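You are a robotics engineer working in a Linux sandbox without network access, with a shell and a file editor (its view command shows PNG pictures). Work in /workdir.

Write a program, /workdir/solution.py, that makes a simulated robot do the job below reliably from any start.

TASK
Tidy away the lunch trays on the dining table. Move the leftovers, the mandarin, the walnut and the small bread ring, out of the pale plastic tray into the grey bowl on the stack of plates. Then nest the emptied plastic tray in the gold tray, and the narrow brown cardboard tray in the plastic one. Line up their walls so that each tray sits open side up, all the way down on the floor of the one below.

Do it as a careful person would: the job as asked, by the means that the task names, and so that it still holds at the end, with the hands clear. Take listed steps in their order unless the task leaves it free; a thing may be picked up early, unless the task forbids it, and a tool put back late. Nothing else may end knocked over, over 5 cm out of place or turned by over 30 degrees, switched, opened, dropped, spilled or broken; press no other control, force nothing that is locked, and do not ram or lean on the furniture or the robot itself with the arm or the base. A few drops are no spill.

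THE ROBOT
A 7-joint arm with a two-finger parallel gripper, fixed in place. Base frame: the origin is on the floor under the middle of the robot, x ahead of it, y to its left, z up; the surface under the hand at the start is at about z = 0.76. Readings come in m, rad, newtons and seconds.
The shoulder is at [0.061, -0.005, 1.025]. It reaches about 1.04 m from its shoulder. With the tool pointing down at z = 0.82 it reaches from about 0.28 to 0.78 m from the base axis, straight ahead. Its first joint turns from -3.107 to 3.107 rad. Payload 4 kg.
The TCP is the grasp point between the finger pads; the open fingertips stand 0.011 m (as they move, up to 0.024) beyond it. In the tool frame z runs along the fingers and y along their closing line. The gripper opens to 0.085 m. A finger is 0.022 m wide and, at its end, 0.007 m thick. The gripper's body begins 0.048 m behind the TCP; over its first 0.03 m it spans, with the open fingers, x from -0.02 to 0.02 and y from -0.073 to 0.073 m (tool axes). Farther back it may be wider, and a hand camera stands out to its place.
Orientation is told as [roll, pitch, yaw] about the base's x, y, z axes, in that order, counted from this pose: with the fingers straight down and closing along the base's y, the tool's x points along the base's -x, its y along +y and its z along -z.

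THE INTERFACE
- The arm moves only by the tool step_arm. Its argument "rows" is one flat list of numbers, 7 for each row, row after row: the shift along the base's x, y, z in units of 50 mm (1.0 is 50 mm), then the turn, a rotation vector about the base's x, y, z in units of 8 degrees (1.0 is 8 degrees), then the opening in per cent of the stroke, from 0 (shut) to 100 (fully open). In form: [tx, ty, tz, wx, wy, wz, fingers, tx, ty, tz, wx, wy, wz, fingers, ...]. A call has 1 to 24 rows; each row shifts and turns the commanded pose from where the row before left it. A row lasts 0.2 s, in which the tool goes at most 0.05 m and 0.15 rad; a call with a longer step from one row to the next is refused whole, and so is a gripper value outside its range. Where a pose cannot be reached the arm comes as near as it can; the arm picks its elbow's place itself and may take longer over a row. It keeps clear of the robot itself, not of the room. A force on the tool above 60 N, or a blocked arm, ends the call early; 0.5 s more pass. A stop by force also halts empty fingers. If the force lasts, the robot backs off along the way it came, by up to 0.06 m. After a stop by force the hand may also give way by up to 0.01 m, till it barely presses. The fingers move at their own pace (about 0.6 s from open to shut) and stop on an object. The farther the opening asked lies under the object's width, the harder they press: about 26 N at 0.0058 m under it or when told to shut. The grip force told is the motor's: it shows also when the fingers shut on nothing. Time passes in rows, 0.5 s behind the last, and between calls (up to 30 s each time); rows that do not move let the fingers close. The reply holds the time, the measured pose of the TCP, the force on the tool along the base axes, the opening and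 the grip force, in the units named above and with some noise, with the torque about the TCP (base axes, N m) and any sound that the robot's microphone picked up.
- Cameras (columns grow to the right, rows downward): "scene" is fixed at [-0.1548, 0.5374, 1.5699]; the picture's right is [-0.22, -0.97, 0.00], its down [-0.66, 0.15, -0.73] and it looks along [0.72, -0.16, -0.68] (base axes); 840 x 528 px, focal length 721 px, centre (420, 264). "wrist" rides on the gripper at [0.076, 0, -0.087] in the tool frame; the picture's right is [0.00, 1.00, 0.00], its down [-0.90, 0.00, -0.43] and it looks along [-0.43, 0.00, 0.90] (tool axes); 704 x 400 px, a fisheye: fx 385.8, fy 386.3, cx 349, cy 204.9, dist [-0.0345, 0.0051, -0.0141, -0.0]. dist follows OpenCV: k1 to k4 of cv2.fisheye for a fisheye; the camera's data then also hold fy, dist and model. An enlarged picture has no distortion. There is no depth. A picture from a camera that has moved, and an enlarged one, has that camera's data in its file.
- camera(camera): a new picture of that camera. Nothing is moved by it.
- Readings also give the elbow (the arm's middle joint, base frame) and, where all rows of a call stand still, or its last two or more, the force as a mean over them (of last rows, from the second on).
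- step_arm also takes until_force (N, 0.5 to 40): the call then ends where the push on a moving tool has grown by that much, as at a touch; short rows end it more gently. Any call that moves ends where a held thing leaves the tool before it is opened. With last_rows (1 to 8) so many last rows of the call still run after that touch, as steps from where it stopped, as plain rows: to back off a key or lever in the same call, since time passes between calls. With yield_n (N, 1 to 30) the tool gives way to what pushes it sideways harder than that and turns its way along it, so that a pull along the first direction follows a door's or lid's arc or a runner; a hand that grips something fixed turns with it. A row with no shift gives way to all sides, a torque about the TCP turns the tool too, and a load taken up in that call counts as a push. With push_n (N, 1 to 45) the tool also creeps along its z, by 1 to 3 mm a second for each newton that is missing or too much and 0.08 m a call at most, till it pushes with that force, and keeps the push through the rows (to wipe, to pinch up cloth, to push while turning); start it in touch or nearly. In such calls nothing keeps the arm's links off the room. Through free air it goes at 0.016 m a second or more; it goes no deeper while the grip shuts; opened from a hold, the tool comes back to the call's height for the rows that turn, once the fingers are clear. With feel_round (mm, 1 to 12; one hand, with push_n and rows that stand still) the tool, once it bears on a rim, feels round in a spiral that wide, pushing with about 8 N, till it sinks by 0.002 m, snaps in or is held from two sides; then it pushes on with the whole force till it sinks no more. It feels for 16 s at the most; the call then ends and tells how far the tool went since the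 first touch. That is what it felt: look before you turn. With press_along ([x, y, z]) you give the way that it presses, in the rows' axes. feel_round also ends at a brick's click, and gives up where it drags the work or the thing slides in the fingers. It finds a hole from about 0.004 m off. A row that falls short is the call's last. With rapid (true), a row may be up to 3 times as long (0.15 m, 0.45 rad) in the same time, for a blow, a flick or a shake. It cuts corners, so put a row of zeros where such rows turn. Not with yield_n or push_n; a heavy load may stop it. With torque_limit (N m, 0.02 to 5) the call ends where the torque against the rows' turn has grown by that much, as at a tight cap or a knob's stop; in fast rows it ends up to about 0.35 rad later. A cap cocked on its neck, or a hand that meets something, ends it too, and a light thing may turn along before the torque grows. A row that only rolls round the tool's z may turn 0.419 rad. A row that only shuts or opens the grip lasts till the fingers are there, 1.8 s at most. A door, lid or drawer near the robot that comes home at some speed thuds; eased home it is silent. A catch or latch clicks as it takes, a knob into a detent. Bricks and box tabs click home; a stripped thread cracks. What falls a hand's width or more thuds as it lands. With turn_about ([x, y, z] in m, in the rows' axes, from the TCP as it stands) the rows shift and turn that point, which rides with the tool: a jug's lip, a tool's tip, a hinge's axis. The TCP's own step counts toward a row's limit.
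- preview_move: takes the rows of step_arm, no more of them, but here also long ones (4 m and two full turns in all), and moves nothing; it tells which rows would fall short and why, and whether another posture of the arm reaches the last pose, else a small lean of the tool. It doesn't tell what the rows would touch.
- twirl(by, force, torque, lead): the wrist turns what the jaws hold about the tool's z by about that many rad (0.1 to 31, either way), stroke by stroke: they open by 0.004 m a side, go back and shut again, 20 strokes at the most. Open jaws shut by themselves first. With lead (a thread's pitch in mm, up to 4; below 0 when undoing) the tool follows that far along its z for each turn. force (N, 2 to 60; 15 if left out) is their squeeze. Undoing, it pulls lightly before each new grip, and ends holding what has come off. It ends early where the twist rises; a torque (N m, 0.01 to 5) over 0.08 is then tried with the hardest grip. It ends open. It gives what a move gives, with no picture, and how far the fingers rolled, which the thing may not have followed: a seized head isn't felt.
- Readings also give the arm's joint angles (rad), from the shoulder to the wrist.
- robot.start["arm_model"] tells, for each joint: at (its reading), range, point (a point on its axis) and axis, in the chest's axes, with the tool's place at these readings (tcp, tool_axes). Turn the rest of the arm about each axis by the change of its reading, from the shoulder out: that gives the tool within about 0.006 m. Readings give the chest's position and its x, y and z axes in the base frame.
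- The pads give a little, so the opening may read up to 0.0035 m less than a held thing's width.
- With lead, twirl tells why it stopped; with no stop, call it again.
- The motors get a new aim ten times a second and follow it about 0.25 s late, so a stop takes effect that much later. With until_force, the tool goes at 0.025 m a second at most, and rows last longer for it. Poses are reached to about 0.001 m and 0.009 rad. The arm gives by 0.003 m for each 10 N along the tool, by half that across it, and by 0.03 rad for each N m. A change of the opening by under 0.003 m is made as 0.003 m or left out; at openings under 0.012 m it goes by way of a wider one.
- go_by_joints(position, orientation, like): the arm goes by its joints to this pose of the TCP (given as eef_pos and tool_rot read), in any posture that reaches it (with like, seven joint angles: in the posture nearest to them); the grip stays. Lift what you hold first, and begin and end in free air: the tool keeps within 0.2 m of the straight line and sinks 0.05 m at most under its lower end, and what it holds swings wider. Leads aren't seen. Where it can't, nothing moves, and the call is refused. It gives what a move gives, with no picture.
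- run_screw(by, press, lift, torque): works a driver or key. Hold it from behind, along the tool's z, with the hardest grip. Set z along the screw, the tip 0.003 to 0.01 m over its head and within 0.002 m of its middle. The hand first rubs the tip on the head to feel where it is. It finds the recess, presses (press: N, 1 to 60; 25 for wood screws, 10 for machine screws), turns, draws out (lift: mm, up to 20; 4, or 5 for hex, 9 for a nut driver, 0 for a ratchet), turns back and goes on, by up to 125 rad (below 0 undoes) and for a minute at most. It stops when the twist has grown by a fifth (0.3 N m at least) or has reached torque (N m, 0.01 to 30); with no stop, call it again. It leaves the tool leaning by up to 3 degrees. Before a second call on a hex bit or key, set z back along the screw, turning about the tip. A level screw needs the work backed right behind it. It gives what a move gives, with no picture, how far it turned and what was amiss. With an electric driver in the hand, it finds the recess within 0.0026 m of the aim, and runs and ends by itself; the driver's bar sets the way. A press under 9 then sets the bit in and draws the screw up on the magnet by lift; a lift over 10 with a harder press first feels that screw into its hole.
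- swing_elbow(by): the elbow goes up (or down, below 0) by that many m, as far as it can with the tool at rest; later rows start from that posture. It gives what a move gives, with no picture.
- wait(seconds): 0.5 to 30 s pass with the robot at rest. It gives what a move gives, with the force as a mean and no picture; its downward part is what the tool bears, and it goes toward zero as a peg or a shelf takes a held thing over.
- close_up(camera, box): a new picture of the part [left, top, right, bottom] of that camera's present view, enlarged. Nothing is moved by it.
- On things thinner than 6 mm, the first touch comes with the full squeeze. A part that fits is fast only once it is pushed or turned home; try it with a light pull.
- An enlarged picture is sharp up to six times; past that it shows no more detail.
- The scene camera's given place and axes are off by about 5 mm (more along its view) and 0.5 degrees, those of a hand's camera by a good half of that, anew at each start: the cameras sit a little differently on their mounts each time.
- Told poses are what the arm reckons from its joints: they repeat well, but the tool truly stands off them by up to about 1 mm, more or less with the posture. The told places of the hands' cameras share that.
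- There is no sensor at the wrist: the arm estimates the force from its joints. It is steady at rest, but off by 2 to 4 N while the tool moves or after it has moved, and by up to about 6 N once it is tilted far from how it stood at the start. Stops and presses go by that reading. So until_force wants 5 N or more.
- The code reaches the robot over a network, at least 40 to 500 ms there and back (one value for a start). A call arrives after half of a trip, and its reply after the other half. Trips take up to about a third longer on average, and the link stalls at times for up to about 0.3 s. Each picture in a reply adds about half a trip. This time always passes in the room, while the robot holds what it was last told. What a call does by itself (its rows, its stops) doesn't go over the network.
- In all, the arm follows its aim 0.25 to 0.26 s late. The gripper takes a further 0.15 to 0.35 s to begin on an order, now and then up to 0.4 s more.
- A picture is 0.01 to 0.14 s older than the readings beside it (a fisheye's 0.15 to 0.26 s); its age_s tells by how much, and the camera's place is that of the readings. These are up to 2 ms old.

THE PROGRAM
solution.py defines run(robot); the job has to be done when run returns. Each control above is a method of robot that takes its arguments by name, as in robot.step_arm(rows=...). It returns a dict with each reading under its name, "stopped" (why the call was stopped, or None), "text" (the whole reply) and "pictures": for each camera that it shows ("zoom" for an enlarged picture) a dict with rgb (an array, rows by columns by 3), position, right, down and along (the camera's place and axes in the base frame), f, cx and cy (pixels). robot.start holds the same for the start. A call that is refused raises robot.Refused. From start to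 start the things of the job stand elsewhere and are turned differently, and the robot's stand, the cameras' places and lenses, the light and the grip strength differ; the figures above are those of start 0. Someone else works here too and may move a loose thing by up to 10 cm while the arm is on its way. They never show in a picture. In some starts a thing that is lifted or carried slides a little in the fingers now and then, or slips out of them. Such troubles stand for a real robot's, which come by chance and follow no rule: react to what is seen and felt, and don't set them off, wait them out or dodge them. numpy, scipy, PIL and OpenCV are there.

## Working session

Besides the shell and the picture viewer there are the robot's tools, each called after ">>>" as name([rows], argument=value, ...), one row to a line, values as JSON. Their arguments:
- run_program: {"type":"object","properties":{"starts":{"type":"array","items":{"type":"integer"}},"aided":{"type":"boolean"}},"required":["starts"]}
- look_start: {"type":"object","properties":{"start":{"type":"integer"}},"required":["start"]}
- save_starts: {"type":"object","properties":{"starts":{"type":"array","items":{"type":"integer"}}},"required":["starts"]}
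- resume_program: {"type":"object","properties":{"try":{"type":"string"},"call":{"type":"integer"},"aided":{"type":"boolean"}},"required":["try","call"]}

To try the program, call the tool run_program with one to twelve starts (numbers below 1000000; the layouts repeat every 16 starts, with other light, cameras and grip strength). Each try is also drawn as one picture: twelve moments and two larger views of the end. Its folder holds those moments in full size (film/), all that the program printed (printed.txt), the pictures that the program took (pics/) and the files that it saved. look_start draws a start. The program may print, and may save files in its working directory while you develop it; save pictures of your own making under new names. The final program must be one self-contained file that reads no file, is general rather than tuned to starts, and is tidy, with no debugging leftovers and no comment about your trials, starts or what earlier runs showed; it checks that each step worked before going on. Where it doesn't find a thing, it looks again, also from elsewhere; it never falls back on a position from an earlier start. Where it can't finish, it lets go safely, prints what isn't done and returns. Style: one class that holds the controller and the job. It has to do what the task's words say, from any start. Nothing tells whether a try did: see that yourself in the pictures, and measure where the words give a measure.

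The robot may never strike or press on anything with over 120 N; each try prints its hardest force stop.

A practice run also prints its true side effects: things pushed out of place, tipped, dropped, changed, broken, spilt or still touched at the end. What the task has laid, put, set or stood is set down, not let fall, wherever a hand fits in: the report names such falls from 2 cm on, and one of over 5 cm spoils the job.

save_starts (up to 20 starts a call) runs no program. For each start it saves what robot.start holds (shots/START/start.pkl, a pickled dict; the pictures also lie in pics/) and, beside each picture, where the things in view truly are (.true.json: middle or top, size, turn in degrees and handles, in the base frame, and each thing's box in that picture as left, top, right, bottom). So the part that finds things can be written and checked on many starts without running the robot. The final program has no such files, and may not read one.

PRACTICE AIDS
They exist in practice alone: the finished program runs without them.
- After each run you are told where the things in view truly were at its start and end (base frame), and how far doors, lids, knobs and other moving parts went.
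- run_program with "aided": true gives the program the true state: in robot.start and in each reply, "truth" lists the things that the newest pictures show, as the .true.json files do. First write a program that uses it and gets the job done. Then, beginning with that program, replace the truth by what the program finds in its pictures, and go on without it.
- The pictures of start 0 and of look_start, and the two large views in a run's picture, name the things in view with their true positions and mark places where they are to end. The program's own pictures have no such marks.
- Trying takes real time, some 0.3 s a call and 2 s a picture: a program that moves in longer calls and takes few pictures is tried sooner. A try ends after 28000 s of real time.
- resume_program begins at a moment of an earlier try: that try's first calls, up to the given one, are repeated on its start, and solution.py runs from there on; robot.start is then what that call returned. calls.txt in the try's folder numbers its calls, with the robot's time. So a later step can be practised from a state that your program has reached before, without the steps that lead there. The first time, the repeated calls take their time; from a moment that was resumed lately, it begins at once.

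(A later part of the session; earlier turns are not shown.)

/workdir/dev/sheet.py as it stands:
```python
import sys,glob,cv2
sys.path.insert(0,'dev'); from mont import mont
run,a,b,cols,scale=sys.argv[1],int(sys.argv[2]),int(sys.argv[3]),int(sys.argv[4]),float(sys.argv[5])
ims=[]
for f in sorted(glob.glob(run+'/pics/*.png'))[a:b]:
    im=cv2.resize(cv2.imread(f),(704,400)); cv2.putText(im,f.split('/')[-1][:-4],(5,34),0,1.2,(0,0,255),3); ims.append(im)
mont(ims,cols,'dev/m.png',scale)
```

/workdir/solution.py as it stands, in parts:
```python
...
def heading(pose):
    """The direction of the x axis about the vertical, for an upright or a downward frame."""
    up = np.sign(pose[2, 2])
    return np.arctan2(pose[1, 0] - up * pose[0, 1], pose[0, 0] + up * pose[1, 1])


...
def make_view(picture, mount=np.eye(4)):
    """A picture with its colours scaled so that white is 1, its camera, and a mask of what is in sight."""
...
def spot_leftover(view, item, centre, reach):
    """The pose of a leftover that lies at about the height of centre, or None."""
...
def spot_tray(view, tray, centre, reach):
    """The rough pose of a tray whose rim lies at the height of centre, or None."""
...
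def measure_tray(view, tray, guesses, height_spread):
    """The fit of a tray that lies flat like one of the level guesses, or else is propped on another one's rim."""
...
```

View /workdir/dev/m.png

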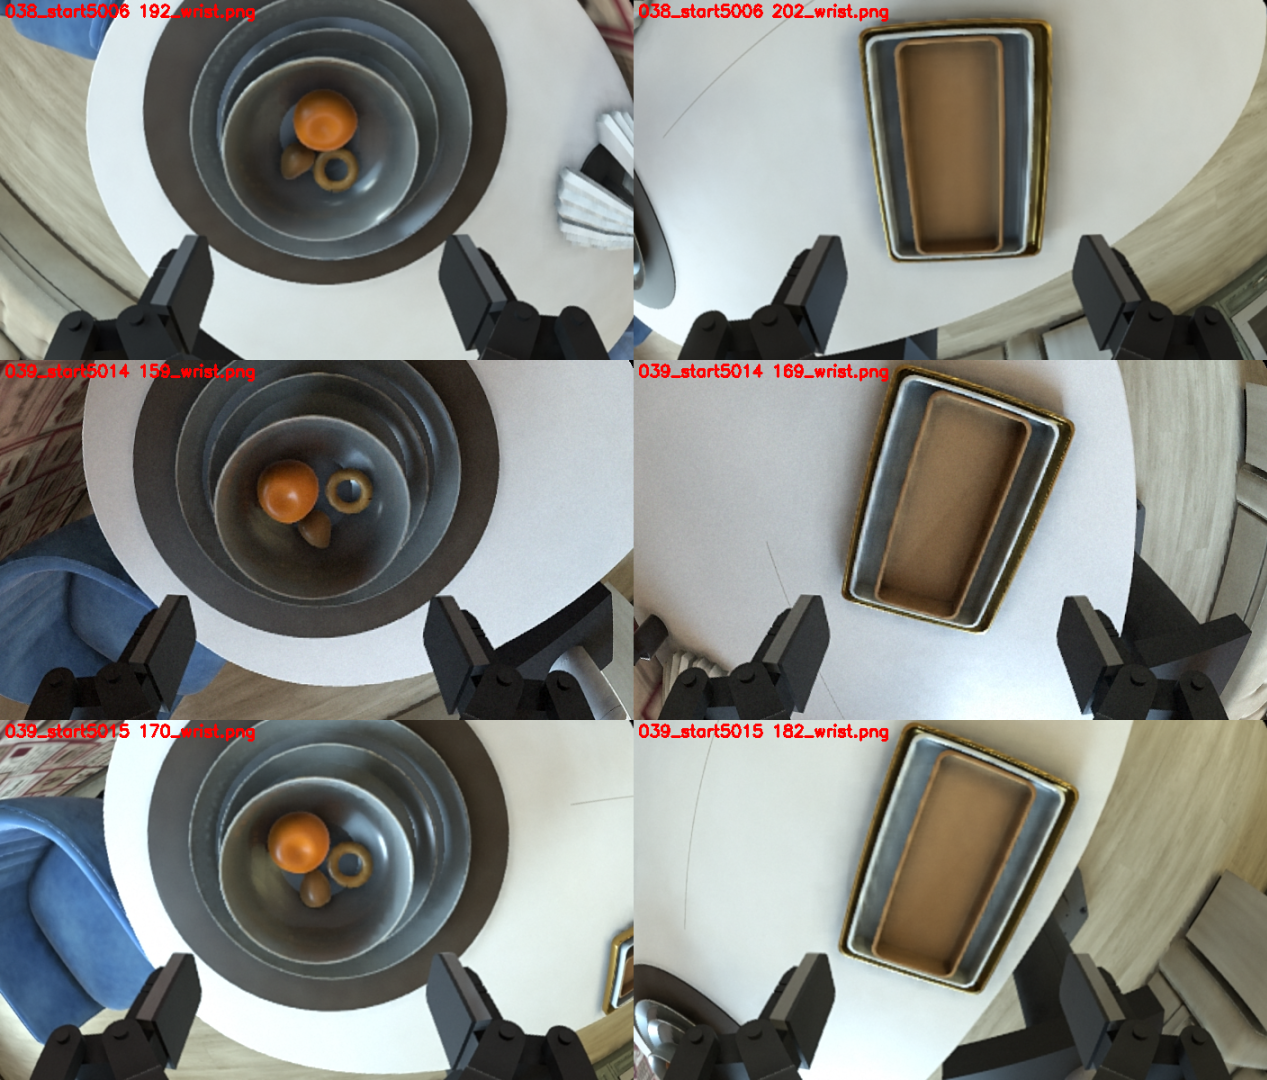

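```bash
cd /workdir && python3 dev/sheet.py runs/039_start5011 22 42 4 0.5 && cp dev/m.png dev/m_5011.png && ls runs/038_start5006/pics | grep png | tr '\n' ' ' && echo && ls runs/038_start5004/pics | grep png | tr '\n' ' ' && echo && ls runs/039_start5015/pics | grep png | tr '\n' ' ' && python3 dev/sheet.py runs/038_start5006 18 46 4 0.5 && cp dev/m.png dev/m_5006.png
```

```text
000_scene.png 000_wrist.png 001_scene.png 005_wrist.png 007_wrist.png 012_wrist.png 017_wrist.png 020_wrist.png 024_wrist.png 034_wrist.png 043_wrist.png 045_wrist.png 047_wrist.png 051_wrist.png 061_wrist.png 070_wrist.png 072_wrist.png 074_wrist.png 078_wrist.png 086_wrist.png 095_wrist.png 098_wrist.png 101_wrist.png 104_wrist.png 109_wrist.png 112_wrist.png 115_wrist.png 122_wrist.png 125_wrist.png 127_wrist.png 130_wrist.png 132_wrist.png 140_wrist.png 142_wrist.png 144_wrist.png 147_wrist.png 156_wrist.png 158_wrist.png 160_wrist.png 166_wrist.png 168_wrist.png 175_wrist.png 180_wrist.png 182_wrist.png 186_wrist.png 189_wrist.png 192_wrist.png 195_wrist.png 197_wrist.png 200_wrist.png 202_wrist.png 
000_scene.png 000_wrist.png 001_scene.png 005_wrist.png 007_wrist.png 013_wrist.png 017_wrist.png 019_wrist.png 023_wrist.png 033_wrist.png 042_wrist.png 044_wrist.png 047_wrist.png 050_wrist.png 063_wrist.png 072_wrist.png 074_wrist.png 076_wrist.png 080_wrist.png 088_wrist.png 092_wrist.png 095_wrist.png 098_wrist.png 106_wrist.png 114_wrist.png 116_wrist.png 119_wrist.png 121_wrist.png 127_wrist.png 129_wrist.png 133_wrist.png 139_wrist.png 142_wrist.png 144_wrist.png 146_wrist.png 148_wrist.png 154_wrist.png 156_wrist.png 163_wrist.png 168_wrist.png 170_wrist.png 173_wrist.png 175_wrist.png 177_wrist.png 179_wrist.png 181_wrist.png 183_wrist.png 185_wrist.png 
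000_scene.png 000_wrist.png 001_scene.png 005_wrist.png 007_wrist.png 012_wrist.png 017_wrist.png 019_wrist.png 023_wrist.png 033_wrist.png 042_wrist.png 044_wrist.png 047_wrist.png 050_wrist.png 060_wrist.png 070_wrist.png 072_wrist.png 075_wrist.png 078_wrist.png 086_wrist.png 094_wrist.png 097_wrist.png 099_wrist.png 102_wrist.png 107_wrist.png 110_wrist.png 113_wrist.png 119_wrist.png 121_wrist.png 123_wrist.png 126_wrist.png 128_wrist.png 131_wrist.png 134_wrist.png 136_wrist.png 138_wrist.png 144_wrist.png 146_wrist.png 153_wrist.png 159_wrist.png 162_wrist.png 166_wrist.png 168_wrist.png 170_wrist.png 173_wrist.png 176_wrist.png 179_wrist.png 182_wrist.png 
```

View /workdir/dev/m_5011.png

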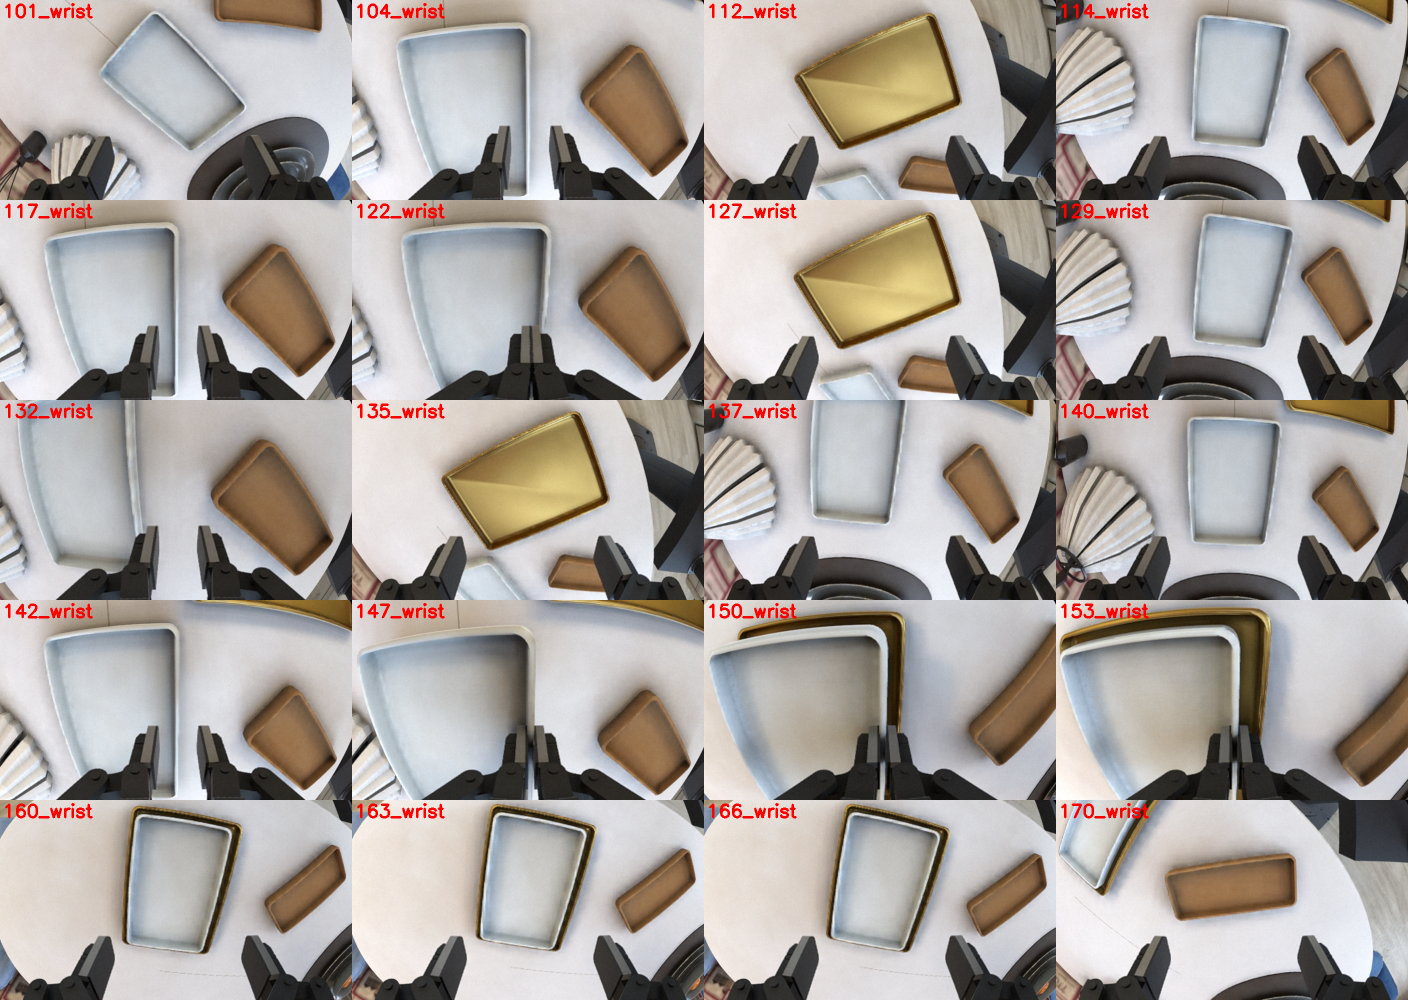

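View /workdir/dev/m_5006.png

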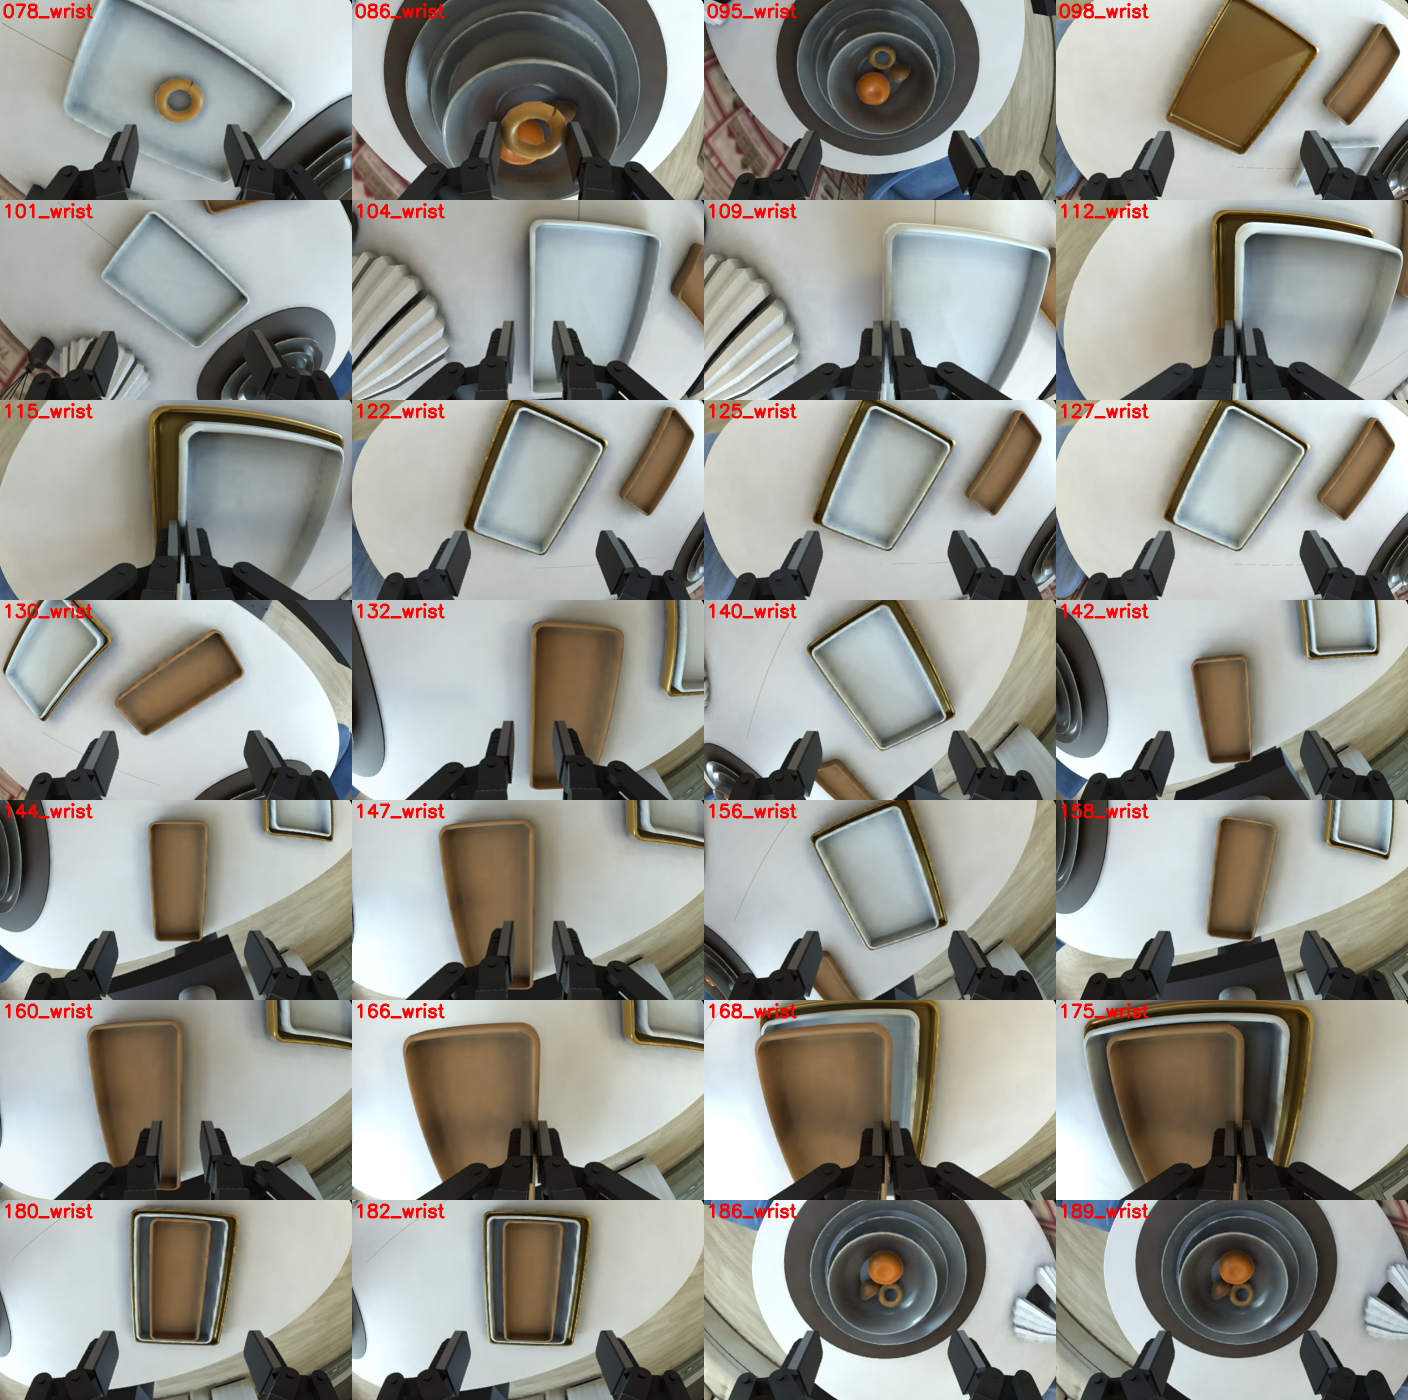

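```bash
cd /workdir && cat > dev/shift.py <<'EOF'
import sys, json, numpy as np, cv2
sys.path.insert(0, '.')
import solution as S
def view(run, n):
    d = json.load(open(f'{run}/pics/{n}_wrist.json'))
    d['rgb'] = cv2.imread(f'{run}/pics/{n}_wrist.png')[..., ::-1]
    return S.make_view(d)
def show(run, names, thing, centre):
    for n in names:
        v = view(run, n)
        if thing in S.TRAYS:
            p = S.spot_tray(v, thing, np.array(centre), 0.16)
            if p is not None:
                p = S.measure_tray(v, thing, [p], 0.001).pose
        else:
            p = S.spot_leftover(v, thing, np.array(centre), 0.14)
        print(run, n, thing.name, None if p is None else (p[:3, 3].round(3), round(np.degrees(S.heading(p)))))
show('runs/038_start5006', ['130', '132', '142', '144', '147', '158'], S.CARDBOARD, (0.392, -0.136, 0.782))
show('runs/039_start5015', ['126', '128', '134', '136'], S.CARDBOARD, (0.339, 0.24, 0.782))
show('runs/038_start5004', ['076', '080', '088', '092', '095', '098'], S.RING, (0.537, 0.453, 0.7695))
show('runs/039_start5011', ['101', '114', '129', '132', '137', '140'], S.PLASTIC, (0.537, 0.382, 0.785))
EOF
python3 dev/shift.py; python3 dev/sheet.py runs/038_start5004 17 25 4 0.5
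```

```text
runs/038_start5006 130 cardboard tray (array([ 0.389, -0.133,  0.782]), -27)
runs/038_start5006 132 cardboard tray (array([ 0.391, -0.141,  0.782]), -28)
runs/038_start5006 142 cardboard tray (array([ 0.353, -0.101,  0.782]), -27)
runs/038_start5006 144 cardboard tray (array([ 0.352, -0.101,  0.782]), -28)
runs/038_start5006 147 cardboard tray (array([ 0.353, -0.101,  0.783]), -27)
runs/038_start5006 158 cardboard tray (array([ 0.354, -0.109,  0.782]), -29)
runs/039_start5015 126 cardboard tray (array([0.338, 0.241, 0.782]), 45)
runs/039_start5015 128 cardboard tray (array([0.395, 0.298, 0.782]), 45)
runs/039_start5015 134 cardboard tray (array([0.396, 0.299, 0.782]), 45)
runs/039_start5015 136 cardboard tray (array([0.396, 0.299, 0.782]), 45)
runs/038_start5004 076 bread ring (array([0.541, 0.452, 0.77 ]), -20)
runs/038_start5004 080 bread ring (array([0.541, 0.453, 0.77 ]), 0)
runs/038_start5004 088 bread ring (array([0.506, 0.507, 0.77 ]), 30)
runs/038_start5004 092 bread ring None
runs/038_start5004 095 bread ring (array([0.505, 0.507, 0.77 ]), -20)
runs/038_start5004 098 bread ring (array([0.504, 0.509, 0.77 ]), -40)
runs/039_start5011 101 plastic tray (array([0.534, 0.383, 0.789]), -45)
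runs/039_start5011 114 plastic tray (array([0.532, 0.375, 0.788]), -46)
runs/039_start5011 129 plastic tray (array([0.525, 0.366, 0.789]), -47)
runs/039_start5011 132 plastic tray (array([0.58 , 0.363, 0.789]), -47)
runs/039_start5011 137 plastic tray (array([0.583, 0.362, 0.788]), -47)
runs/039_start5011 140 plastic tray (array([0.584, 0.362, 0.788]), -47)
```

View /workdir/dev/m.png

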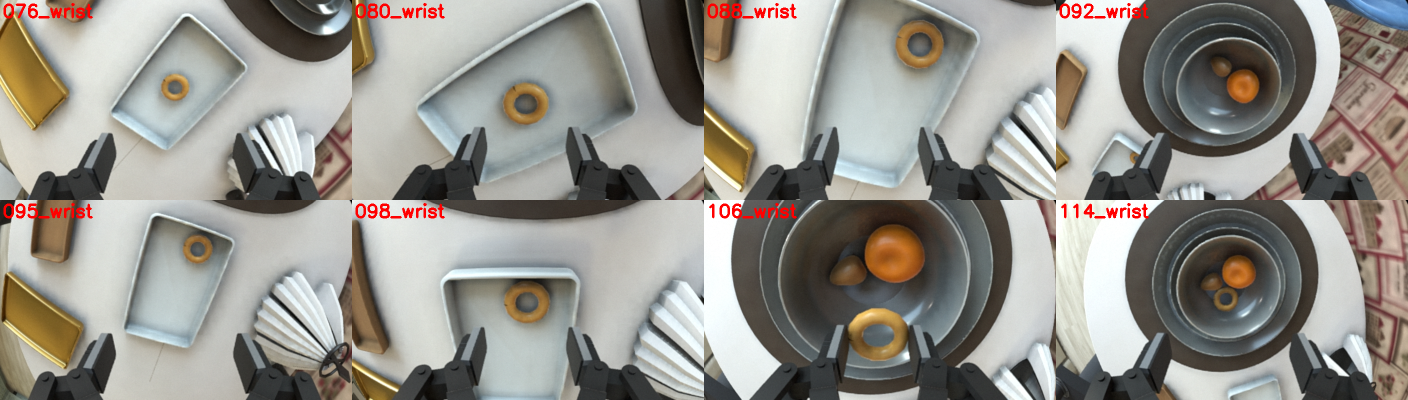

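```bash
cd /workdir && cmp solution.py src/main.py && cmp solution.py runs/039_start5015/solution.py && cmp solution.py runs/038_start5000/solution.py && python3 -m py_compile solution.py && echo "identical to the tried program, compiles" && (grep -nE "open\(|imread|imwrite|pickle|truth|json|TODO|debug" solution.py || echo "no file access, no aids, no debug leftovers") && grep -c "^class " solution.py && awk 'length>120' solution.py | wc -l
```

```text
identical to the tried program, compiles
no file access, no aids, no debug leftovers
1
0
```

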